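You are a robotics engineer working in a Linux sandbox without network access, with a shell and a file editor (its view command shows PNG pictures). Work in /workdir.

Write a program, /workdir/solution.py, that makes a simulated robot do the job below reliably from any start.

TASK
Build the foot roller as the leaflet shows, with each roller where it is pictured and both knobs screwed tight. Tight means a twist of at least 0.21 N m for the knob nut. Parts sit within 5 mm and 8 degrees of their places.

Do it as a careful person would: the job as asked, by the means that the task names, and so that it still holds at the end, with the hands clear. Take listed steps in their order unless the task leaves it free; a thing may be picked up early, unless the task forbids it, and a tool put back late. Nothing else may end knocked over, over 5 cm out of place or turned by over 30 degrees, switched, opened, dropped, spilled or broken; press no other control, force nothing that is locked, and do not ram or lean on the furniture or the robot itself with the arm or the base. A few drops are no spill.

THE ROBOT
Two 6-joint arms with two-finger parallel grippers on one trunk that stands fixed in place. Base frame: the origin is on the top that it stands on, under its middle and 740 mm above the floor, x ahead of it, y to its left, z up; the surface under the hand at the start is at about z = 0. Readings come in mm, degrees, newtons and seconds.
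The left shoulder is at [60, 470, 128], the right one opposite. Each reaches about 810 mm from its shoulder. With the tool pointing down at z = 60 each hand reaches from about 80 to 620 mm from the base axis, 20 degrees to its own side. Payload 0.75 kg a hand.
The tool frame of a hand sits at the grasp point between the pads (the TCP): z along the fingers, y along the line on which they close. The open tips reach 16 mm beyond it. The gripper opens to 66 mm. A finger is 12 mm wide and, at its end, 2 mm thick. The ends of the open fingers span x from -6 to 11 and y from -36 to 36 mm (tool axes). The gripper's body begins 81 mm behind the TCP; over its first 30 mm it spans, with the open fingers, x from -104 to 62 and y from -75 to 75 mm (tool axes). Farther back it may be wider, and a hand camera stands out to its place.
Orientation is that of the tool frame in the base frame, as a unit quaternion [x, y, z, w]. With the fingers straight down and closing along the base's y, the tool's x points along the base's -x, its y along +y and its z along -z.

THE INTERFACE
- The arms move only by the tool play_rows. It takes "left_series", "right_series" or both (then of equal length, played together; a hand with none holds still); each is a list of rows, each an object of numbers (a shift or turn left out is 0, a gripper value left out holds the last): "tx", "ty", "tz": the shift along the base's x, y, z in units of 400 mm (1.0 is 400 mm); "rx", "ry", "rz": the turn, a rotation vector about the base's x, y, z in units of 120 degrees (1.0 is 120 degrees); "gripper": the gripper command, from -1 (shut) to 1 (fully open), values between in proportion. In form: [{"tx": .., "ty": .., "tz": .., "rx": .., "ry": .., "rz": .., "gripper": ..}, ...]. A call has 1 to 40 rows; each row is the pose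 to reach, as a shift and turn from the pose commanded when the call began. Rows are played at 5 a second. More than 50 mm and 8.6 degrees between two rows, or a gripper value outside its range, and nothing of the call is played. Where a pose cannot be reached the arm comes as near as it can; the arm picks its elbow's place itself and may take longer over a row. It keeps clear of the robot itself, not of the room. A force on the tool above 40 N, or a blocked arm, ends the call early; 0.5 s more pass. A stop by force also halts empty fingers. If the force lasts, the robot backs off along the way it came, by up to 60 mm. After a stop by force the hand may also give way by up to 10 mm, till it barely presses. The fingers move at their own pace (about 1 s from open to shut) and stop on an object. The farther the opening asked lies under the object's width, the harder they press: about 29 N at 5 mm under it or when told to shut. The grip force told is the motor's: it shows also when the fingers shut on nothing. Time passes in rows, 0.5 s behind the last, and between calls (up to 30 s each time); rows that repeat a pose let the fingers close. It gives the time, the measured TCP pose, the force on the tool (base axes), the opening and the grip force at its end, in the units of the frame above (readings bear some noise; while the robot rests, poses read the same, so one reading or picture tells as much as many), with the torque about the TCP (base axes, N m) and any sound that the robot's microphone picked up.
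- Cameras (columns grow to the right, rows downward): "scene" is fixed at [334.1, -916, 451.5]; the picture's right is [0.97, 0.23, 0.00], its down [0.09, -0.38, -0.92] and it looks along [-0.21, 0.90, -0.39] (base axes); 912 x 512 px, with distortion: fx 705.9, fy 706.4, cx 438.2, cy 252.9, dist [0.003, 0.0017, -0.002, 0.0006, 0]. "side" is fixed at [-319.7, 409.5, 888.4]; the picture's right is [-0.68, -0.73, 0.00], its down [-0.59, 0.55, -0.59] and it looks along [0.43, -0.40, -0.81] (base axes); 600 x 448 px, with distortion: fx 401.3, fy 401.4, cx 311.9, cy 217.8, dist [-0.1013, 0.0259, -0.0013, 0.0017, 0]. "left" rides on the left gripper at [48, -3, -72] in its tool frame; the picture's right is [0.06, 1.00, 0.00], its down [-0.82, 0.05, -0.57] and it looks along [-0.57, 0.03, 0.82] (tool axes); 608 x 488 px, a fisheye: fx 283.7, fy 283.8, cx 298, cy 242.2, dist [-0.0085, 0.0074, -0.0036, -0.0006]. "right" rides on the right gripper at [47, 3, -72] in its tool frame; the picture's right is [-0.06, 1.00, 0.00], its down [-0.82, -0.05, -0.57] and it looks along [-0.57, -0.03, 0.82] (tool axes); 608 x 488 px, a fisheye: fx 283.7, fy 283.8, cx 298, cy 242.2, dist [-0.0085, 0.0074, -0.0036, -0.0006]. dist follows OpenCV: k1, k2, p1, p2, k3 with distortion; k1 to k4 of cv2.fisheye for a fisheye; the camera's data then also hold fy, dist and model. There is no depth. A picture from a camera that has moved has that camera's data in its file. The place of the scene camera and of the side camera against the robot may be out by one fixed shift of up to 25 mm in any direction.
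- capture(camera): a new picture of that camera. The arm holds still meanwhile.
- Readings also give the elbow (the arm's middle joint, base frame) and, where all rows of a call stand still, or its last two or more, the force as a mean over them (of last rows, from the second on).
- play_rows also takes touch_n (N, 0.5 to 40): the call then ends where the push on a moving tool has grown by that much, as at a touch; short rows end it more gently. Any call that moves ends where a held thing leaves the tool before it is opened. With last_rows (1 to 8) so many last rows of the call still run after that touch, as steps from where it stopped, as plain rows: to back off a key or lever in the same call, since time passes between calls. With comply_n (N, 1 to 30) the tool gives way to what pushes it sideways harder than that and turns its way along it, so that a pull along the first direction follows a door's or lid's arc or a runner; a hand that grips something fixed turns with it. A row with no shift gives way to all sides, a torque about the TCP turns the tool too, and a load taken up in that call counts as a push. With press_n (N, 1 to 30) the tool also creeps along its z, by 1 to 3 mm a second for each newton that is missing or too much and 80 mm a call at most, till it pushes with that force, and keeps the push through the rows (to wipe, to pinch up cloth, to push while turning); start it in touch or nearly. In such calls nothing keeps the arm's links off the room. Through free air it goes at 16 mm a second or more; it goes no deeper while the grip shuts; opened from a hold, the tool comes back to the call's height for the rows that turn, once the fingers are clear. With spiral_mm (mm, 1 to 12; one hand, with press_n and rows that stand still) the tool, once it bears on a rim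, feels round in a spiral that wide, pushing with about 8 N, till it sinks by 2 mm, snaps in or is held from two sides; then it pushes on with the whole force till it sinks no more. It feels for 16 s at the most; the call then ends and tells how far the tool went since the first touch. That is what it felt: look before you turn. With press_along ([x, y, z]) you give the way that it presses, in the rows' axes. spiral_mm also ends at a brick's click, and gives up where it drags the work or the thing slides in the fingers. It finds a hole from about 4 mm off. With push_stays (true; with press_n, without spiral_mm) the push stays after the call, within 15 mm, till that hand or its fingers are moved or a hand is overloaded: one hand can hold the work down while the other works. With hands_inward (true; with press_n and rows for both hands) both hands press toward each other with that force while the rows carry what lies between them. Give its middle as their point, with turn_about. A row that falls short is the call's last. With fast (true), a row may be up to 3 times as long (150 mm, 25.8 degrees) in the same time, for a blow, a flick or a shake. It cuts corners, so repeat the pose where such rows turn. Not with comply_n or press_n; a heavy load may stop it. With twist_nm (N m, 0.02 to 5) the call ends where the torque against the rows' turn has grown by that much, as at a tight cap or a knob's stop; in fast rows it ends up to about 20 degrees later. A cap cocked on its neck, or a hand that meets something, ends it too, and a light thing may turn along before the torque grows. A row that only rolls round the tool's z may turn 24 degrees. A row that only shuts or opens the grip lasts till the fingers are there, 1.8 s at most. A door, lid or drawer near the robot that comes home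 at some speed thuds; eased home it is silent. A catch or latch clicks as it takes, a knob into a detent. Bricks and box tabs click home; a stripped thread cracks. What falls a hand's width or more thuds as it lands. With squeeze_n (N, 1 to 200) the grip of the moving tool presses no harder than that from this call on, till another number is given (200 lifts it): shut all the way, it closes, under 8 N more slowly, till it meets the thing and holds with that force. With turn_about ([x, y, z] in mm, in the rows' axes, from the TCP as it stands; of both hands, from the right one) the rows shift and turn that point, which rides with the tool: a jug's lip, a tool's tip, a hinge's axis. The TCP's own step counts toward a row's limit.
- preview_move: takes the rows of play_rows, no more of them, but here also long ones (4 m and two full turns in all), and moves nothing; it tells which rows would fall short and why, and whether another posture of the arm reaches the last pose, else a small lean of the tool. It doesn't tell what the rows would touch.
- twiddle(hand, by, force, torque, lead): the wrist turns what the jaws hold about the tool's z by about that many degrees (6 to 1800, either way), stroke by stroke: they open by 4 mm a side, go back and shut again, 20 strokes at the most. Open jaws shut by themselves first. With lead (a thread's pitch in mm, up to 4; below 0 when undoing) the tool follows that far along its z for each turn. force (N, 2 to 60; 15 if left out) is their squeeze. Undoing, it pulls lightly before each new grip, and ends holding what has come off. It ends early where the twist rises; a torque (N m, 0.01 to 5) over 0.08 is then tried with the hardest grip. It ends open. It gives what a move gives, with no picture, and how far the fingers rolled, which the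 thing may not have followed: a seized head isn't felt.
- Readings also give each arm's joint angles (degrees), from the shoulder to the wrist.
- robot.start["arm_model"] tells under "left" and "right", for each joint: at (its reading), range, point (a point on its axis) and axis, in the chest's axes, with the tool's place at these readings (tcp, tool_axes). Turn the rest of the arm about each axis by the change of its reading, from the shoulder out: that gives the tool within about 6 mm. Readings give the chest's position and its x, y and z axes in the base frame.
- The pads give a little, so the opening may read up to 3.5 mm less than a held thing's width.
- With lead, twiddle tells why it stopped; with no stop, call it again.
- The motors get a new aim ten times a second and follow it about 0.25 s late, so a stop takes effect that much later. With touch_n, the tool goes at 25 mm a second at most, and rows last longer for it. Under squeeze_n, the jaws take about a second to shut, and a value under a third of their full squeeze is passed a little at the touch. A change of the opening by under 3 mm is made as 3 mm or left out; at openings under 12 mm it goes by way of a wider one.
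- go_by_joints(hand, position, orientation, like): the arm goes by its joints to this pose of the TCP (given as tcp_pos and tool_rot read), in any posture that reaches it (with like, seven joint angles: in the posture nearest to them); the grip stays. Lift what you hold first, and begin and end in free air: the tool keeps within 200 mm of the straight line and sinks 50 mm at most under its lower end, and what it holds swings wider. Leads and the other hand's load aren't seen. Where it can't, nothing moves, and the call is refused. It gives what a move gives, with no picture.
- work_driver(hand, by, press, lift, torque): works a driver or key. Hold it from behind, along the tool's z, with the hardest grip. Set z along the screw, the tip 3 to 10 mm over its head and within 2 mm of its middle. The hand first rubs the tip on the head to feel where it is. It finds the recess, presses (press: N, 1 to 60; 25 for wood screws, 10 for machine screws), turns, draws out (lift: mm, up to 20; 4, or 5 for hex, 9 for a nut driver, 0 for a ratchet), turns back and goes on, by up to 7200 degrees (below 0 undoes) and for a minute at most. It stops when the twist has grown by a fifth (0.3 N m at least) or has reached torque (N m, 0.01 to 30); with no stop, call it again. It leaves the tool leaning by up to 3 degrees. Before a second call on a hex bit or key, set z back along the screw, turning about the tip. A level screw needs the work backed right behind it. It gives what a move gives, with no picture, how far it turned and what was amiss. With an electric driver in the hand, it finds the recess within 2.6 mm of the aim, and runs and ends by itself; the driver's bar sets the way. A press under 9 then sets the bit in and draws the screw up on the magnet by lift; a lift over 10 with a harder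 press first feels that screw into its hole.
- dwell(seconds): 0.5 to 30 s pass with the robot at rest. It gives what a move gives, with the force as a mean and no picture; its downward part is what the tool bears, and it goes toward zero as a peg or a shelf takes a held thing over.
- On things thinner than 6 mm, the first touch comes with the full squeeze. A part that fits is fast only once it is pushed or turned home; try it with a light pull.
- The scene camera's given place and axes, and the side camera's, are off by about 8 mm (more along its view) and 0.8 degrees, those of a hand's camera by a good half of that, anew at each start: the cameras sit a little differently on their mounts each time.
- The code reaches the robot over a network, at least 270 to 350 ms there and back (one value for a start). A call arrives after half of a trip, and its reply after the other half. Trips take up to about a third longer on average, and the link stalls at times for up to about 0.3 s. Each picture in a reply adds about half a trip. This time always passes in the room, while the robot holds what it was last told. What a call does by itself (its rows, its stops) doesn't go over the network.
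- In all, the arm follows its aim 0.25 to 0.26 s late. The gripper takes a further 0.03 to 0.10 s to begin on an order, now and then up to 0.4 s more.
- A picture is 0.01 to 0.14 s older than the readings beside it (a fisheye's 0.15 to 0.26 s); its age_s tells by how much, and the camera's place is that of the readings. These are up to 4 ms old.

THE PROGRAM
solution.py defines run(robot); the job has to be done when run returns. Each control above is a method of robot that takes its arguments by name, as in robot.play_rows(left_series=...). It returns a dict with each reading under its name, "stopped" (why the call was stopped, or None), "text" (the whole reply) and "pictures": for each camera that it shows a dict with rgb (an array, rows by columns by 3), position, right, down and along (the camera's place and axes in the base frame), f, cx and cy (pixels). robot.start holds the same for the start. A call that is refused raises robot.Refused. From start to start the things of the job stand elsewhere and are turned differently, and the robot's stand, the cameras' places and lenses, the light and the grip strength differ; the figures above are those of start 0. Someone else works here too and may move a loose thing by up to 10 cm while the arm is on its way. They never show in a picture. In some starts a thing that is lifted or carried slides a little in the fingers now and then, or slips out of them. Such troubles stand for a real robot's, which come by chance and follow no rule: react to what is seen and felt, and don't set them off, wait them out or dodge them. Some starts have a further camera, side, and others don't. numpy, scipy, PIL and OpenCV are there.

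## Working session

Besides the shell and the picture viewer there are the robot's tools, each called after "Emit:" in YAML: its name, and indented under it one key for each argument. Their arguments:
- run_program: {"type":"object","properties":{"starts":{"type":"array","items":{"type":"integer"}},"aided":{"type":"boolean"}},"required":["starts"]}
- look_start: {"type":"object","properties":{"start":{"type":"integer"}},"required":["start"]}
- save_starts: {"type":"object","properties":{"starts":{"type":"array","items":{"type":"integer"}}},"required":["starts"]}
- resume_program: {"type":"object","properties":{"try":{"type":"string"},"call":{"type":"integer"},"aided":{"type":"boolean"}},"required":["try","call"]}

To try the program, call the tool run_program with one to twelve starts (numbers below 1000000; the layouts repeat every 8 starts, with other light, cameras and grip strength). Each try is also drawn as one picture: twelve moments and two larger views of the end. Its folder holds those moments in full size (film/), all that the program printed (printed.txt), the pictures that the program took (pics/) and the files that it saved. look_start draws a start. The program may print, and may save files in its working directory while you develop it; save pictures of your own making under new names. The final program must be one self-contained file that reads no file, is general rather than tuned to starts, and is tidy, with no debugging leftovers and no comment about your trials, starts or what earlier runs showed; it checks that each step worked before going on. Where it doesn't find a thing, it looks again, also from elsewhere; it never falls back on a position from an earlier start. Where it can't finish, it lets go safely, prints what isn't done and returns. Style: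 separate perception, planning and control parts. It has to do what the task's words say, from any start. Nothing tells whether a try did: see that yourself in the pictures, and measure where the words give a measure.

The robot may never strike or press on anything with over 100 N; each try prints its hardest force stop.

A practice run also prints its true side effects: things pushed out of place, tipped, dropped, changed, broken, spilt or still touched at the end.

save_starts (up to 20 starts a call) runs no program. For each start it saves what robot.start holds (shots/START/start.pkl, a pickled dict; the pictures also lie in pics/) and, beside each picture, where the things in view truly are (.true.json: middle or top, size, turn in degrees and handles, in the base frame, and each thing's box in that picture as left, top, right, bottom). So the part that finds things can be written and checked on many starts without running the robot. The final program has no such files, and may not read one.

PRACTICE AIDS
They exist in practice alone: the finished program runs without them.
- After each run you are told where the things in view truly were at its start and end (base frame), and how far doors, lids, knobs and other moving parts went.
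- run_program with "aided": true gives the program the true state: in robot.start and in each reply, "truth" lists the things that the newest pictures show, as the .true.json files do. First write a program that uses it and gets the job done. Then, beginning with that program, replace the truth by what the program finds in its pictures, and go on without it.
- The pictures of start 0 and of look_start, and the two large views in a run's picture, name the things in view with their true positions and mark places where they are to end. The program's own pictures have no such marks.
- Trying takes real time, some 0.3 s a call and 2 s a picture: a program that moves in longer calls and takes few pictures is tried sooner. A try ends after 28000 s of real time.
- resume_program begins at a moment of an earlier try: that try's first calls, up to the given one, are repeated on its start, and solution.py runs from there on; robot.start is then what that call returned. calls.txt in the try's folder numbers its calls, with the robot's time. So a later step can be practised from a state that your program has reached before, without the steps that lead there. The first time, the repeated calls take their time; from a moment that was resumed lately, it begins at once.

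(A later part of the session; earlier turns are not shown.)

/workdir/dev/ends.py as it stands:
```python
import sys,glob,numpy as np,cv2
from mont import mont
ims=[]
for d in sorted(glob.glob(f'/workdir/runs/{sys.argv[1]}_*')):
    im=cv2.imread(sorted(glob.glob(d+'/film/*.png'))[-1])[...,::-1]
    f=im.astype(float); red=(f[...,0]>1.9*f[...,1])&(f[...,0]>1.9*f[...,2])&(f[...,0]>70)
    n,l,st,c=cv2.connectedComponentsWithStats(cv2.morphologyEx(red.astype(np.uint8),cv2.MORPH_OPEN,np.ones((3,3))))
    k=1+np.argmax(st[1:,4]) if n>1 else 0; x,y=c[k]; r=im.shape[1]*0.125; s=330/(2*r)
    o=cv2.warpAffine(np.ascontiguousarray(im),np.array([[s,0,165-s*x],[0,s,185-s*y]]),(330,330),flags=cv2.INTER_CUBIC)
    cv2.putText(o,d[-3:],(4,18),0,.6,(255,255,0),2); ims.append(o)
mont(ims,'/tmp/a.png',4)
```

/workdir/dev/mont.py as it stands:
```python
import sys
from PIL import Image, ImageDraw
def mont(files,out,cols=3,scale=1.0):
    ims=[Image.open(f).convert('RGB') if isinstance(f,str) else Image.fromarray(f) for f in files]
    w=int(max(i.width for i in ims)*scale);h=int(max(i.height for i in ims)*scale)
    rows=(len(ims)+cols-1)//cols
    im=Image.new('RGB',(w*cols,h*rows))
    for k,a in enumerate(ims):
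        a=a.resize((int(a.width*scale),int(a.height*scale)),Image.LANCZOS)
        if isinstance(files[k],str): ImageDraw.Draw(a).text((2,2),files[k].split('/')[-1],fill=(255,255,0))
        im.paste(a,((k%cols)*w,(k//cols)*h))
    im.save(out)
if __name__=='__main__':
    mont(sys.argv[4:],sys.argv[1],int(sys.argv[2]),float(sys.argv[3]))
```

Emit:
run_program:
  starts: [52700,52701,52702,52703,52704,52705,52706,52707,618240,618241,618242,618243]

```text
start 52700: the program ran to its end; ended at 1571 s after 745 calls; force stops 0; side effects: none; picture: runs/044_start52700/film.png
truly, at the start (base frame, mm): roller frame middle [188.0, 21.0, 82.0], turned -86.0 degrees; axle middle [363.0, 259.0, 73.0], turned -126.0 degrees; axle middle [337.0, 222.0, 73.0], turned -126.0 degrees; axle middle [310.0, 184.0, 73.0], turned -126.0 degrees; ribbed roller middle [26.0, 184.0, 14.0], turned -68.0 degrees; knobbed roller middle [87.0, -109.0, 14.0], turned -105.0 degrees; knobbed roller middle [63.0, -186.0, 14.0], turned -123.0 degrees; ribbed roller middle [30.0, 258.0, 14.0], turned -78.0 degrees; ribbed roller middle [295.0, 55.0, 14.0], turned -59.0 degrees; knobbed roller middle [151.0, -177.0, 14.0], turned -102.0 degrees; knobbed roller middle [157.0, -253.0, 14.0], turned -69.0 degrees; ribbed roller middle [214.0, 207.0, 14.0], turned -103.0 degrees; long roller middle [157.0, 360.0, 27.0], turned -119.0 degrees; long roller middle [149.0, -368.0, 27.0], turned -104.0 degrees; top cheek middle [231.0, -260.0, 10.0], turned -94.0 degrees; knob nut middle [73.0, 116.0, 13.0], turned -59.0 degrees
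truly, at the end (base frame, mm): roller frame middle [187.0, 19.0, 82.0], turned -86.0 degrees; axle middle [200.0, -32.0, 73.0], turned -130.0 degrees; axle middle [196.0, 20.0, 73.0], turned -130.0 degrees; axle middle [192.0, 72.0, 73.0], turned -133.0 degrees; ribbed roller middle [192.0, 72.0, 88.0], turned -63.0 degrees; knobbed roller middle [192.0, 71.0, 61.0], turned -86.0 degrees; knobbed roller middle [192.0, 71.0, 115.0], turned -132.0 degrees; ribbed roller middle [200.0, -32.0, 115.0], turned -73.0 degrees; ribbed roller middle [192.0, 71.0, 34.0], turned -102.0 degrees; knobbed roller middle [200.0, -33.0, 34.0], turned -90.0 degrees; knobbed roller middle [200.0, -33.0, 88.0], turned -34.0 degrees; ribbed roller middle [200.0, -32.0, 61.0], turned -112.0 degrees; long roller middle [195.0, 20.0, 47.0], turned 4.0 degrees; long roller middle [195.0, 19.0, 101.0], turned 155.0 degrees; top cheek middle [188.0, 20.0, 141.0], turned -86.0 degrees; knob nut middle [174.0, 115.0, 164.0], turned -100.0 degrees
The foot roller is built and both knobs are tight.

start 52701: the program ran to its end; ended at 1543 s after 751 calls; force stops 0; side effects: none; picture: runs/044_start52701/film.png
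truly, at the start (base frame, mm): roller frame middle [170.0, -9.0, 82.0], turned 100.0 degrees; axle middle [-20.0, -223.0, 73.0], turned 78.0 degrees; axle middle [-11.0, -178.0, 73.0], turned 78.0 degrees; axle middle [-1.0, -133.0, 73.0], turned 78.0 degrees; ribbed roller middle [252.0, -128.0, 14.0], turned 68.0 degrees; knobbed roller middle [235.0, 187.0, 14.0], turned 76.0 degrees; knobbed roller middle [331.0, 193.0, 14.0], turned 122.0 degrees; ribbed roller middle [204.0, -226.0, 14.0], turned 104.0 degrees; ribbed roller middle [69.0, -107.0, 14.0], turned 71.0 degrees; knobbed roller middle [152.0, 159.0, 14.0], turned 90.0 degrees; knobbed roller middle [139.0, 232.0, 14.0], turned 114.0 degrees; ribbed roller middle [81.0, -271.0, 14.0], turned 94.0 degrees; long roller middle [261.0, -329.0, 27.0], turned 60.0 degrees; long roller middle [236.0, 313.0, 27.0], turned 62.0 degrees; top cheek middle [-2.0, 230.0, 10.0], turned 75.0 degrees; knob nut middle [282.0, -63.0, 13.0], turned 129.0 degrees
truly, at the end (base frame, mm): roller frame middle [171.0, -11.0, 82.0], turned 99.0 degrees; axle middle [154.0, 39.0, 73.0], turned 50.0 degrees; axle middle [162.0, -13.0, 73.0], turned 56.0 degrees; axle middle [171.0, -64.0, 73.0], turned -36.0 degrees; ribbed roller middle [153.0, 39.0, 115.0], turned 60.0 degrees; knobbed roller middle [171.0, -64.0, 115.0], turned 55.0 degrees; knobbed roller middle [171.0, -63.0, 61.0], turned 105.0 degrees; ribbed roller middle [153.0, 39.0, 61.0], turned 129.0 degrees; ribbed roller middle [171.0, -64.0, 88.0], turned 108.0 degrees; knobbed roller middle [154.0, 40.0, 88.0], turned 54.0 degrees; knobbed roller middle [154.0, 39.0, 34.0], turned 105.0 degrees; ribbed roller middle [171.0, -63.0, 34.0], turned 83.0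 degrees; long roller middle [162.0, -13.0, 47.0], turned 144.0 degrees; long roller middle [162.0, -13.0, 101.0], turned 41.0 degrees; top cheek middle [171.0, -11.0, 141.0], turned 100.0 degrees; knob nut middle [193.0, -106.0, 164.0], turned 158.0 degrees
The foot roller is built and both knobs are tight.

start 52702: the program ran to its end; ended at 1570 s after 738 calls; force stops 0; side effects: none; picture: runs/044_start52702/film.png
truly, at the start (base frame, mm): roller frame middle [183.0, 72.0, 82.0], turned -91.0 degrees; axle middle [267.0, 389.0, 73.0], turned -91.0 degrees; axle middle [266.0, 343.0, 73.0], turned -91.0 degrees; axle middle [266.0, 297.0, 73.0], turned -91.0 degrees; ribbed roller middle [-22.0, 168.0, 14.0], turned -113.0 degrees; knobbed roller middle [100.0, 23.0, 14.0], turned -58.0 degrees; knobbed roller middle [91.0, -107.0, 14.0], turned -122.0 degrees; ribbed roller middle [76.0, 345.0, 14.0], turned -110.0 degrees; ribbed roller middle [163.0, 231.0, 14.0], turned -107.0 degrees; knobbed roller middle [175.0, -93.0, 14.0], turned -83.0 degrees; knobbed roller middle [166.0, -174.0, 14.0], turned -103.0 degrees; ribbed roller middle [185.0, 296.0, 14.0], turned -68.0 degrees; long roller middle [234.0, 458.0, 27.0], turned -113.0 degrees; long roller middle [58.0, -243.0, 27.0], turned -70.0 degrees; top cheek middle [262.0, -185.0, 10.0], turned -86.0 degrees; knob nut middle [58.0, 155.0, 13.0], turned -108.0 degrees
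truly, at the end (base frame, mm): roller frame middle [180.0, 72.0, 82.0], turned -90.0 degrees; axle middle [189.0, 71.0, 73.0], turned -143.0 degrees; axle middle [190.0, 123.0, 73.0], turned -147.0 degrees; axle middle [189.0, 20.0, 73.0], turned -92.0 degrees; ribbed roller middle [189.0, 123.0, 88.0], turned -93.0 degrees; knobbed roller middle [189.0, 19.0, 34.0], turned 33.0 degrees; knobbed roller middle [190.0, 123.0, 61.0], turned -108.0 degrees; ribbed roller middle [189.0, 20.0, 115.0], turned 11.0 degrees; ribbed roller middle [190.0, 123.0, 34.0], turned 176.0 degrees; knobbed roller middle [189.0, 19.0, 88.0], turned -70.0 degrees; knobbed roller middle [190.0, 123.0, 115.0], turned -118.0 degrees; ribbed roller middle [189.0, 19.0, 61.0], turned -79.0 degrees; long roller middle [189.0, 71.0, 47.0], turned 107.0 degrees; long roller middle [190.0, 71.0, 101.0], turned -85.0 degrees; top cheek middle [181.0, 71.0, 141.0], turned -91.0 degrees; knob nut middle [175.0, 169.0, 164.0], turned -103.0 degrees
The foot roller is built and both knobs are tight.

start 52703: the program ran to its end; ended at 1563 s after 790 calls; force stops 0; side effects: none; picture: runs/044_start52703/film.png
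truly, at the start (base frame, mm): roller frame middle [194.0, 5.0, 82.0], turned -92.0 degrees; axle middle [286.0, 194.0, 73.0], turned -89.0 degrees; axle middle [287.0, 148.0, 73.0], turned -89.0 degrees; axle middle [288.0, 102.0, 73.0], turned -89.0 degrees; ribbed roller middle [34.0, 199.0, 14.0], turned -93.0 degrees; knobbed roller middle [50.0, -114.0, 14.0], turned -53.0 degrees; knobbed roller middle [51.0, -253.0, 14.0], turned -112.0 degrees; ribbed roller middle [64.0, 278.0, 14.0], turned -74.0 degrees; ribbed roller middle [112.0, 155.0, 14.0], turned -79.0 degrees; knobbed roller middle [289.0, -62.0, 14.0], turned -72.0 degrees; knobbed roller middle [158.0, -214.0, 14.0], turned -70.0 degrees; ribbed roller middle [177.0, 229.0, 14.0], turned -107.0 degrees; long roller middle [250.0, 354.0, 27.0], turned -93.0 degrees; long roller middle [70.0, -322.0, 27.0], turned -64.0 degrees; top cheek middle [248.0, -280.0, 10.0], turned -94.0 degrees; knob nut middle [27.0, 93.0, 13.0], turned -84.0 degrees
truly, at the end (base frame, mm): roller frame middle [195.0, 7.0, 82.0], turned -93.0 degrees; axle middle [207.0, 58.0, 73.0], turned -139.0 degrees; axle middle [204.0, 6.0, 73.0], turned -89.0 degrees; axle middle [201.0, -46.0, 73.0], turned -93.0 degrees; ribbed roller middle [206.0, 58.0, 88.0], turned -93.0 degrees; knobbed roller middle [207.0, 58.0, 61.0], turned -44.0 degrees; knobbed roller middle [206.0, 58.0, 115.0], turned -161.0 degrees; ribbed roller middle [202.0, -46.0, 115.0], turned 179.0 degrees; ribbed roller middle [201.0, -46.0, 61.0], turned -78.0 degrees; knobbed roller middle [201.0, -46.0, 34.0], turned -14.0 degrees; knobbed roller middle [201.0, -46.0, 88.0], turned -42.0 degrees; ribbed roller middle [207.0, 57.0, 34.0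], turned -142.0 degrees; long roller middle [205.0, 6.0, 47.0], turned -141.0 degrees; long roller middle [204.0, 5.0, 101.0], turned 115.0 degrees; top cheek middle [195.0, 7.0, 141.0], turned -93.0 degrees; knob nut middle [195.0, 104.0, 164.0], turned -105.0 degrees
The foot roller is built and both knobs are tight.

start 52704: the program ran to its end; ended at 1622 s after 781 calls; force stops 0; side effects: none; picture: runs/044_start52704/film.png
truly, at the start (base frame, mm): roller frame middle [173.0, -23.0, 82.0], turned -96.0 degrees; axle middle [246.0, 236.0, 73.0], turned -93.0 degrees; axle middle [243.0, 190.0, 73.0], turned -93.0 degrees; axle middle [241.0, 144.0, 73.0], turned -93.0 degrees; ribbed roller middle [10.0, 141.0, 14.0], turned -88.0 degrees; knobbed roller middle [-3.0, -111.0, 14.0], turned -110.0 degrees; knobbed roller middle [82.0, -229.0, 14.0], turned -119.0 degrees; ribbed roller middle [102.0, 240.0, 14.0], turned -54.0 degrees; ribbed roller middle [170.0, 184.0, 14.0], turned -79.0 degrees; knobbed roller middle [92.0, -164.0, 14.0], turned -81.0 degrees; knobbed roller middle [166.0, -262.0, 14.0], turned -77.0 degrees; ribbed roller middle [164.0, 285.0, 14.0], turned -89.0 degrees; long roller middle [43.0, 339.0, 27.0], turned -101.0 degrees; long roller middle [114.0, -348.0, 27.0], turned -71.0 degrees; top cheek middle [232.0, -293.0, 10.0], turned -92.0 degrees; knob nut middle [85.0, 124.0, 13.0], turned -99.0 degrees
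truly, at the end (base frame, mm): roller frame middle [176.0, -23.0, 82.0], turned -98.0 degrees; axle middle [192.0, 27.0, 73.0], turned -108.0 degrees; axle middle [185.0, -25.0, 73.0], turned -83.0 degrees; axle middle [178.0, -76.0, 73.0], turned -100.0 degrees; ribbed roller middle [178.0, -76.0, 115.0], turned -67.0 degrees; knobbed roller middle [192.0, 26.0, 61.0], turned -147.0 degrees; knobbed roller middle [193.0, 27.0, 115.0], turned -128.0 degrees; ribbed roller middle [192.0, 26.0, 88.0], turned -78.0 degrees; ribbed roller middle [178.0, -77.0, 61.0], turned -77.0 degrees; knobbed roller middle [178.0, -76.0, 88.0], turned -96.0 degrees; knobbed roller middle [177.0, -77.0, 34.0], turned -24.0 degrees; ribbed roller middle [192.0, 26.0, 34.0], turned -111.0 degrees; long roller middle [185.0, -25.0, 101.0], turned 42.0 degrees; long roller middle [185.0, -26.0, 47.0], turned -32.0 degrees; top cheek middle [176.0, -24.0, 141.0], turned -98.0 degrees; knob nut middle [183.0, 74.0, 164.0], turned -94.0 degrees
The foot roller is built and both knobs are tight.

start 52705: the program ran to its end; ended at 1715 s after 832 calls; force stops 0; side effects: none; picture: runs/044_start52705/film.png
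truly, at the start (base frame, mm): roller frame middle [189.0, 16.0, 82.0], turned -87.0 degrees; axle middle [238.0, 339.0, 73.0], turned -98.0 degrees; axle middle [232.0, 294.0, 73.0], turned -98.0 degrees; axle middle [226.0, 248.0, 73.0], turned -98.0 degrees; ribbed roller middle [78.0, 128.0, 14.0], turned -73.0 degrees; knobbed roller middle [-2.0, -149.0, 14.0], turned -118.0 degrees; knobbed roller middle [35.0, -233.0, 14.0], turned -58.0 degrees; ribbed roller middle [-8.0, 230.0, 14.0], turned -88.0 degrees; ribbed roller middle [262.0, 82.0, 14.0], turned -77.0 degrees; knobbed roller middle [94.0, -118.0, 14.0], turned -103.0 degrees; knobbed roller middle [145.0, -241.0, 14.0], turned -78.0 degrees; ribbed roller middle [75.0, 195.0, 14.0], turned -129.0 degrees; long roller middle [140.0, 319.0, 27.0], turned -57.0 degrees; long roller middle [169.0, -348.0, 27.0], turned -63.0 degrees; top cheek middle [273.0, -295.0, 10.0], turned -109.0 degrees; knob nut middle [113.0, -35.0, 13.0], turned -118.0 degrees
truly, at the end (base frame, mm): roller frame middle [189.0, 18.0, 82.0], turned -87.0 degrees; axle middle [198.0, 18.0, 73.0], turned -132.0 degrees; axle middle [195.0, 70.0, 73.0], turned -102.0 degrees; axle middle [201.0, -34.0, 73.0], turned -85.0 degrees; ribbed roller middle [196.0, 70.0, 88.0], turned -69.0 degrees; knobbed roller middle [201.0, -34.0, 34.0], turned -130.0 degrees; knobbed roller middle [201.0, -34.0, 88.0], turned -58.0 degrees; ribbed roller middle [200.0, -34.0, 61.0], turned -85.0 degrees; ribbed roller middle [201.0, -34.0, 115.0], turned -30.0 degrees; knobbed roller middle [196.0, 70.0, 61.0], turned -80.0 degrees; knobbed roller middle [196.0, 70.0, 115.0], turned -74.0 degrees; ribbed roller middle [196.0, 70.0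, 34.0], turned -140.0 degrees; long roller middle [198.0, 17.0, 47.0], turned -72.0 degrees; long roller middle [198.0, 17.0, 101.0], turned -30.0 degrees; top cheek middle [189.0, 18.0, 141.0], turned -87.0 degrees; knob nut middle [188.0, -80.0, 163.0], turned -162.0 degrees
right axle: the knob nut is not where it was
The foot roller is built and both knobs are tight.

start 52706: the program ran to its end; ended at 1590 s after 782 calls; force stops 0; side effects: none; picture: runs/044_start52706/film.png
truly, at the start (base frame, mm): roller frame middle [165.0, -18.0, 82.0], turned 97.0 degrees; axle middle [71.0, -320.0, 73.0], turned 92.0 degrees; axle middle [70.0, -274.0, 73.0], turned 92.0 degrees; axle middle [69.0, -228.0, 73.0], turned 92.0 degrees; ribbed roller middle [256.0, -167.0, 14.0], turned 70.0 degrees; knobbed roller middle [289.0, 87.0, 14.0], turned 93.0 degrees; knobbed roller middle [223.0, 136.0, 14.0], turned 97.0 degrees; ribbed roller middle [270.0, -236.0, 14.0], turned 69.0 degrees; ribbed roller middle [3.0, -165.0, 14.0], turned 82.0 degrees; knobbed roller middle [145.0, 189.0, 14.0], turned 95.0 degrees; knobbed roller middle [171.0, 262.0, 14.0], turned 99.0 degrees; ribbed roller middle [181.0, -266.0, 14.0], turned 110.0 degrees; long roller middle [150.0, -343.0, 27.0], turned 81.0 degrees; long roller middle [176.0, 360.0, 27.0], turned 108.0 degrees; top cheek middle [52.0, 199.0, 10.0], turned 102.0 degrees; knob nut middle [243.0, -98.0, 13.0], turned 113.0 degrees
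truly, at the end (base frame, mm): roller frame middle [167.0, -18.0, 82.0], turned 96.0 degrees; axle middle [152.0, 32.0, 73.0], turned 95.0 degrees; axle middle [158.0, -19.0, 73.0], turned 82.0 degrees; axle middle [164.0, -71.0, 73.0], turned -9.0 degrees; ribbed roller middle [153.0, 33.0, 115.0], turned 89.0 degrees; knobbed roller middle [164.0, -70.0, 61.0], turned 82.0 degrees; knobbed roller middle [164.0, -71.0, 115.0], turned 69.0 degrees; ribbed roller middle [164.0, -71.0, 88.0], turned 121.0 degrees; ribbed roller middle [164.0, -70.0, 34.0], turned 77.0 degrees; knobbed roller middle [153.0, 33.0, 34.0], turned 91.0 degrees; knobbed roller middle [153.0, 33.0, 88.0], turned 73.0 degrees; ribbed roller middle [153.0, 33.0, 61.0], turned 133.0 degrees; long roller middle [157.0, -20.0, 47.0], turned 111.0 degrees; long roller middle [158.0, -19.0, 101.0], turned 69.0 degrees; top cheek middle [167.0, -19.0, 141.0], turned 96.0 degrees; knob nut middle [162.0, 79.0, 163.0], turned 54.0 degrees
The foot roller is built and both knobs are tight.

start 52707: the program ran to its end; ended at 1614 s after 768 calls; force stops 0; side effects: none; picture: runs/044_start52707/film.png
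truly, at the start (base frame, mm): roller frame middle [158.0, 7.0, 82.0], turned -111.0 degrees; axle middle [365.0, 258.0, 73.0], turned -120.0 degrees; axle middle [342.0, 218.0, 73.0], turned -120.0 degrees; axle middle [319.0, 178.0, 73.0], turned -120.0 degrees; ribbed roller middle [58.0, 176.0, 14.0], turned -101.0 degrees; knobbed roller middle [26.0, -177.0, 14.0], turned -77.0 degrees; knobbed roller middle [104.0, -277.0, 14.0], turned -89.0 degrees; ribbed roller middle [84.0, 286.0, 14.0], turned -92.0 degrees; ribbed roller middle [232.0, 171.0, 14.0], turned -84.0 degrees; knobbed roller middle [93.0, -185.0, 14.0], turned -115.0 degrees; knobbed roller middle [166.0, -213.0, 14.0], turned -90.0 degrees; ribbed roller middle [146.0, 269.0, 14.0], turned -122.0 degrees; long roller middle [221.0, 367.0, 27.0], turned -57.0 degrees; long roller middle [71.0, -347.0, 27.0], turned -86.0 degrees; top cheek middle [263.0, -290.0, 10.0], turned -97.0 degrees; knob nut middle [52.0, 96.0, 13.0], turned -72.0 degrees
truly, at the end (base frame, mm): roller frame middle [156.0, 7.0, 82.0], turned -112.0 degrees; axle middle [144.0, -44.0, 73.0], turned -143.0 degrees; axle middle [164.0, 4.0, 73.0], turned -139.0 degrees; axle middle [184.0, 52.0, 73.0], turned -158.0 degrees; ribbed roller middle [184.0, 52.0, 88.0], turned -120.0 degrees; knobbed roller middle [144.0, -44.0, 88.0], turned -99.0 degrees; knobbed roller middle [145.0, -45.0, 34.0], turned -69.0 degrees; ribbed roller middle [144.0, -45.0, 115.0], turned 137.0 degrees; ribbed roller middle [144.0, -45.0, 61.0], turned -126.0 degrees; knobbed roller middle [184.0, 51.0, 61.0], turned -135.0 degrees; knobbed roller middle [183.0, 52.0, 115.0], turned -83.0 degrees; ribbed roller middle [183.0,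 52.0, 34.0], turned 173.0 degrees; long roller middle [164.0, 3.0, 47.0], turned -128.0 degrees; long roller middle [164.0, 3.0, 101.0], turned 43.0 degrees; top cheek middle [156.0, 7.0, 141.0], turned -112.0 degrees; knob nut middle [187.0, 99.0, 164.0], turned -32.0 degrees
The foot roller is built and both knobs are tight.

start 618240: the program ran to its end; ended at 1821 s after 869 calls; force stops 0; side effects: none; picture: runs/044_start618240/film.png
truly, at the start (base frame, mm): roller frame middle [173.0, -23.0, 82.0], turned -96.0 degrees; axle middle [246.0, 236.0, 73.0], turned -93.0 degrees; axle middle [243.0, 190.0, 73.0], turned -93.0 degrees; axle middle [241.0, 144.0, 73.0], turned -93.0 degrees; ribbed roller middle [10.0, 141.0, 14.0], turned -88.0 degrees; knobbed roller middle [-3.0, -111.0, 14.0], turned -110.0 degrees; knobbed roller middle [82.0, -229.0, 14.0], turned -119.0 degrees; ribbed roller middle [102.0, 240.0, 14.0], turned -54.0 degrees; ribbed roller middle [170.0, 184.0, 14.0], turned -79.0 degrees; knobbed roller middle [92.0, -164.0, 14.0], turned -81.0 degrees; knobbed roller middle [166.0, -262.0, 14.0], turned -77.0 degrees; ribbed roller middle [164.0, 285.0, 14.0], turned -89.0 degrees; long roller middle [43.0, 339.0, 27.0], turned -101.0 degrees; long roller middle [114.0, -348.0, 27.0], turned -71.0 degrees; top cheek middle [232.0, -293.0, 10.0], turned -92.0 degrees; knob nut middle [85.0, 124.0, 13.0], turned -99.0 degrees
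truly, at the end (base frame, mm): roller frame middle [172.0, -25.0, 82.0], turned -98.0 degrees; axle middle [188.0, 25.0, 73.0], turned -112.0 degrees; axle middle [181.0, -27.0, 73.0], turned -101.0 degrees; axle middle [173.0, -78.0, 73.0], turned -97.0 degrees; ribbed roller middle [173.0, -79.0, 115.0], turned -67.0 degrees; knobbed roller middle [188.0, 25.0, 61.0], turned -148.0 degrees; knobbed roller middle [173.0, -79.0, 34.0], turned -116.0 degrees; ribbed roller middle [189.0, 25.0, 88.0], turned -74.0 degrees; ribbed roller middle [173.0, -79.0, 61.0], turned -83.0 degrees; knobbed roller middle [188.0, 25.0, 115.0], turned -91.0 degrees; knobbed roller middle [174.0, -79.0, 88.0], turned -39.0 degrees; ribbed roller middle [189.0, 25.0, 34.0], turned -98.0 degrees; long roller middle [181.0, -26.0, 101.0], turned -63.0 degrees; long roller middle [181.0, -27.0, 47.0], turned -37.0 degrees; top cheek middle [172.0, -26.0, 141.0], turned -98.0 degrees; knob nut middle [152.0, -120.0, 163.0], turned 136.0 degrees
long roller of step 5: the long roller slipped out of the fingers
right knob nut: the right knob nut misses its stud and may have swung in the fingers
The foot roller is built and both knobs are tight.

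start 618241: the program ran to its end; ended at 1752 s after 848 calls; force stops 0; side effects: none; picture: runs/044_start618241/film.png
truly, at the start (base frame, mm): roller frame middle [189.0, 16.0, 82.0], turned -87.0 degrees; axle middle [237.0, 339.0, 73.0], turned -98.0 degrees; axle middle [231.0, 294.0, 73.0], turned -98.0 degrees; axle middle [225.0, 248.0, 73.0], turned -98.0 degrees; ribbed roller middle [78.0, 128.0, 14.0], turned -73.0 degrees; knobbed roller middle [-2.0, -149.0, 14.0], turned -118.0 degrees; knobbed roller middle [35.0, -233.0, 14.0], turned -58.0 degrees; ribbed roller middle [-8.0, 230.0, 14.0], turned -88.0 degrees; ribbed roller middle [262.0, 82.0, 14.0], turned -77.0 degrees; knobbed roller middle [94.0, -118.0, 14.0], turned -103.0 degrees; knobbed roller middle [145.0, -241.0, 14.0], turned -78.0 degrees; ribbed roller middle [75.0, 195.0, 14.0], turned -129.0 degrees; long roller middle [140.0, 319.0, 27.0], turned -57.0 degrees; long roller middle [169.0, -348.0, 27.0], turned -63.0 degrees; top cheek middle [273.0, -295.0, 10.0], turned -109.0 degrees; knob nut middle [113.0, -35.0, 13.0], turned -118.0 degrees
truly, at the end (base frame, mm): roller frame middle [185.0, 19.0, 82.0], turned -87.0 degrees; axle middle [194.0, 19.0, 73.0], turned -131.0 degrees; axle middle [191.0, 71.0, 73.0], turned -102.0 degrees; axle middle [197.0, -33.0, 73.0], turned -84.0 degrees; ribbed roller middle [197.0, -32.0, 61.0], turned -86.0 degrees; knobbed roller middle [191.0, 71.0, 115.0], turned -146.0 degrees; knobbed roller middle [197.0, -33.0, 88.0], turned -56.0 degrees; ribbed roller middle [191.0, 71.0, 88.0], turned -70.0 degrees; ribbed roller middle [197.0, -33.0, 115.0], turned -27.0 degrees; knobbed roller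 middle [191.0, 71.0, 61.0], turned -82.0 degrees; knobbed roller middle [197.0, -32.0, 34.0], turned -55.0 degrees; ribbed roller middle [191.0, 71.0, 34.0], turned -132.0 degrees; long roller middle [194.0, 20.0, 47.0], turned -73.0 degrees; long roller middle [195.0, 19.0, 101.0], turned -30.0 degrees; top cheek middle [186.0, 19.0, 141.0], turned -87.0 degrees; knob nut middle [184.0, -78.0, 163.0], turned -175.0 degrees
top cheek: the top cheek has shifted in the fingers
The foot roller is built and both knobs are tight.

start 618242: the program ran to its end; ended at 1527 s after 752 calls; force stops 0; side effects: none; picture: runs/044_start618242/film.png
truly, at the start (base frame, mm): roller frame middle [165.0, -18.0, 82.0], turned 97.0 degrees; axle middle [71.0, -320.0, 73.0], turned 92.0 degrees; axle middle [70.0, -274.0, 73.0], turned 92.0 degrees; axle middle [69.0, -228.0, 73.0], turned 92.0 degrees; ribbed roller middle [256.0, -167.0, 14.0], turned 70.0 degrees; knobbed roller middle [289.0, 87.0, 14.0], turned 93.0 degrees; knobbed roller middle [223.0, 136.0, 14.0], turned 97.0 degrees; ribbed roller middle [270.0, -236.0, 14.0], turned 69.0 degrees; ribbed roller middle [3.0, -165.0, 14.0], turned 82.0 degrees; knobbed roller middle [145.0, 189.0, 14.0], turned 95.0 degrees; knobbed roller middle [171.0, 262.0, 14.0], turned 99.0 degrees; ribbed roller middle [181.0, -266.0, 14.0], turned 110.0 degrees; long roller middle [150.0, -343.0, 27.0], turned 81.0 degrees; long roller middle [176.0, 360.0, 27.0], turned 108.0 degrees; top cheek middle [52.0, 199.0, 10.0], turned 102.0 degrees; knob nut middle [243.0, -98.0, 13.0], turned 113.0 degrees
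truly, at the end (base frame, mm): roller frame middle [167.0, -18.0, 82.0], turned 97.0 degrees; axle middle [152.0, 33.0, 73.0], turned 98.0 degrees; axle middle [158.0, -18.0, 73.0], turned 98.0 degrees; axle middle [164.0, -70.0, 73.0], turned 127.0 degrees; ribbed roller middle [151.0, 33.0, 115.0], turned 93.0 degrees; knobbed roller middle [151.0, 33.0, 88.0], turned 69.0 degrees; knobbed roller middle [165.0, -70.0, 61.0], turned 85.0 degrees; ribbed roller middle [165.0, -70.0, 88.0], turned 122.0 degrees; ribbed roller middle [164.0, -70.0, 34.0], turned 80.0 degrees; knobbed roller middle [151.0, 33.0, 34.0], turned 93.0 degrees; knobbed roller middle [165.0, -70.0, 115.0], turned 72.0 degrees; ribbed roller middle [151.0, 33.0, 61.0], turned 137.0 degrees; long roller middle [158.0, -18.0, 47.0], turned 113.0 degrees; long roller middle [158.0, -18.0, 101.0], turned 84.0 degrees; top cheek middle [166.0, -17.0, 141.0], turned 97.0 degrees; knob nut middle [161.0, 79.0, 163.0], turned 45.0 degrees
The foot roller is built and both knobs are tight.

start 618243: the program ran to its end; ended at 1636 s after 767 calls; force stops 0; side effects: none; picture: runs/044_start618243/film.png
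truly, at the start (base frame, mm): roller frame middle [158.0, 7.0, 82.0], turned -111.0 degrees; axle middle [365.0, 258.0, 73.0], turned -120.0 degrees; axle middle [342.0, 218.0, 73.0], turned -120.0 degrees; axle middle [319.0, 178.0, 73.0], turned -120.0 degrees; ribbed roller middle [58.0, 176.0, 14.0], turned -101.0 degrees; knobbed roller middle [26.0, -177.0, 14.0], turned -77.0 degrees; knobbed roller middle [104.0, -277.0, 14.0], turned -89.0 degrees; ribbed roller middle [84.0, 286.0, 14.0], turned -92.0 degrees; ribbed roller middle [232.0, 171.0, 14.0], turned -84.0 degrees; knobbed roller middle [93.0, -185.0, 14.0], turned -115.0 degrees; knobbed roller middle [166.0, -213.0, 14.0], turned -90.0 degrees; ribbed roller middle [146.0, 269.0, 14.0], turned -122.0 degrees; long roller middle [221.0, 367.0, 27.0], turned -57.0 degrees; long roller middle [71.0, -347.0, 27.0], turned -86.0 degrees; top cheek middle [263.0, -290.0, 10.0], turned -97.0 degrees; knob nut middle [52.0, 96.0, 13.0], turned -72.0 degrees
truly, at the end (base frame, mm): roller frame middle [159.0, 10.0, 82.0], turned -111.0 degrees; axle middle [149.0, -42.0, 73.0], turned -138.0 degrees; axle middle [168.0, 7.0, 73.0], turned -141.0 degrees; axle middle [186.0, 55.0, 73.0], turned -156.0 degrees; ribbed roller middle [186.0, 56.0, 88.0], turned -121.0 degrees; knobbed roller middle [148.0, -42.0, 88.0], turned -98.0 degrees; knobbed roller middle [186.0, 55.0, 115.0], turned -2.0 degrees; ribbed roller middle [149.0, -42.0, 115.0], turned 143.0 degrees; ribbed roller middle [148.0, -42.0, 61.0], turned -124.0 degrees; knobbed roller middle [149.0, -42.0, 34.0], turned -127.0 degrees; knobbed roller middle [186.0, 56.0, 61.0], turned -67.0 degrees; ribbed roller middle [187.0,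 55.0, 34.0], turned 174.0 degrees; long roller middle [168.0, 7.0, 47.0], turned -127.0 degrees; long roller middle [167.0, 7.0, 101.0], turned 59.0 degrees; top cheek middle [160.0, 9.0, 141.0], turned -111.0 degrees; knob nut middle [188.0, 103.0, 164.0], turned -48.0 degrees
The foot roller is built and both knobs are tight.
```

```bash
cd /workdir/dev; cmp ../solution.py solution_044.py && echo same; python3 ends.py 044; ls ../runs/044_start618240 ../start0/pics; cat ../runs/044_*/printed.txt
```

```text
same
../runs/044_start618240:
calls.txt
film
film.png
pics
printed.txt
solution.py

../start0/pics:
000_left.json
000_left.png
000_right.json
000_right.png
000_scene.json
000_scene.png
000_side.json
000_side.png
The foot roller is built and both knobs are tight.
The foot roller is built and both knobs are tight.
The foot roller is built and both knobs are tight.
The foot roller is built and both knobs are tight.
The foot roller is built and both knobs are tight.
right axle: the knob nut is not where it was
The foot roller is built and both knobs are tight.
The foot roller is built and both knobs are tight.
The foot roller is built and both knobs are tight.
long roller of step 5: the long roller slipped out of the fingers
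right knob nut: the right knob nut misses its stud and may have swung in the fingers
The foot roller is built and both knobs are tight.
top cheek: the top cheek has shifted in the fingers
The foot roller is built and both knobs are tight.
The foot roller is built and both knobs are tight.
The foot roller is built and both knobs are tight.
```

View /tmp/a.png

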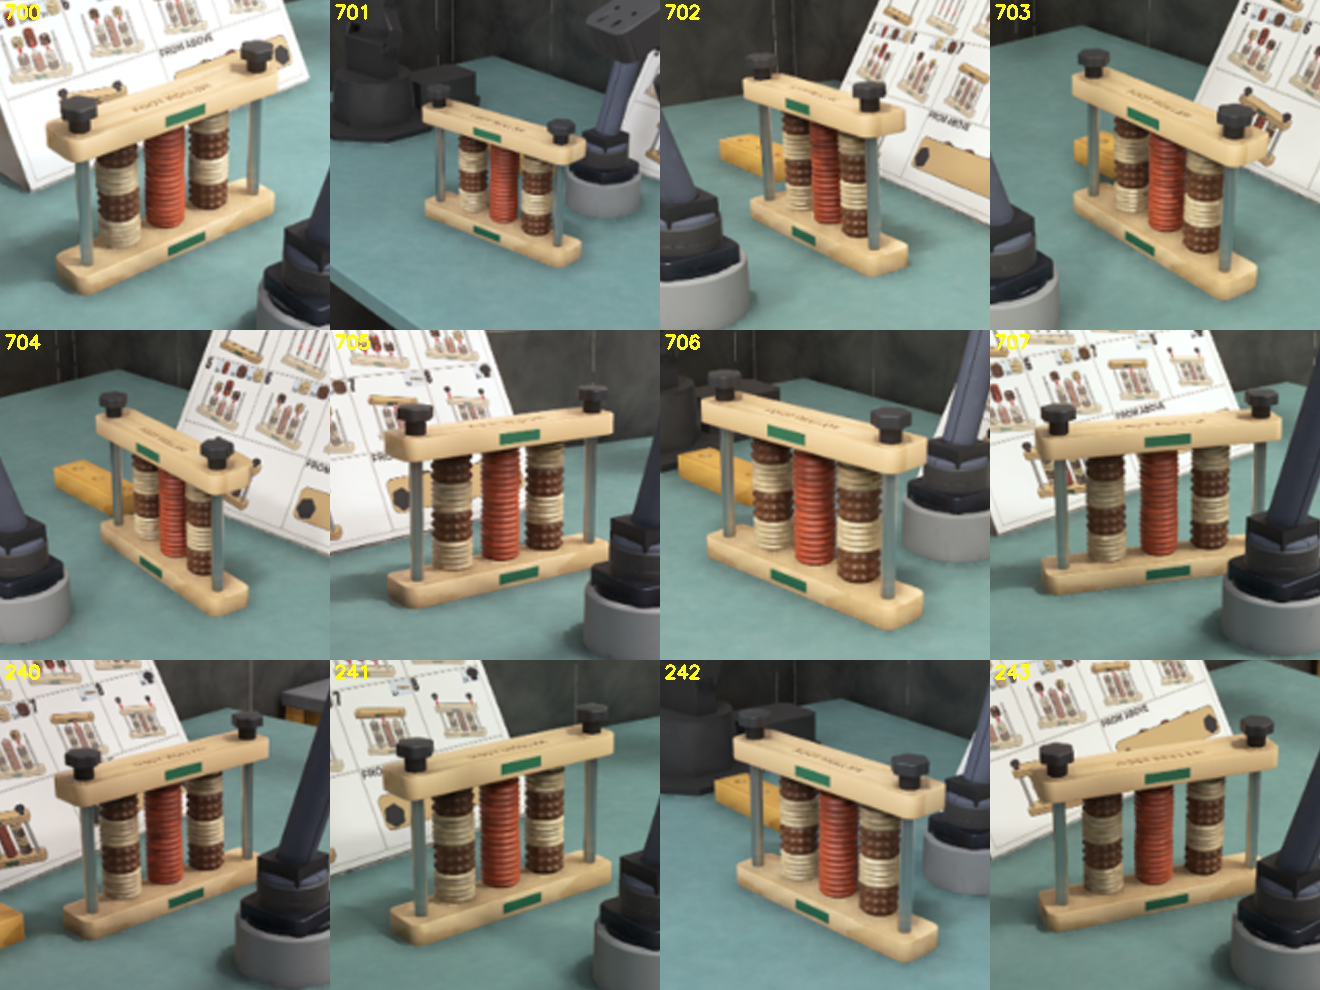

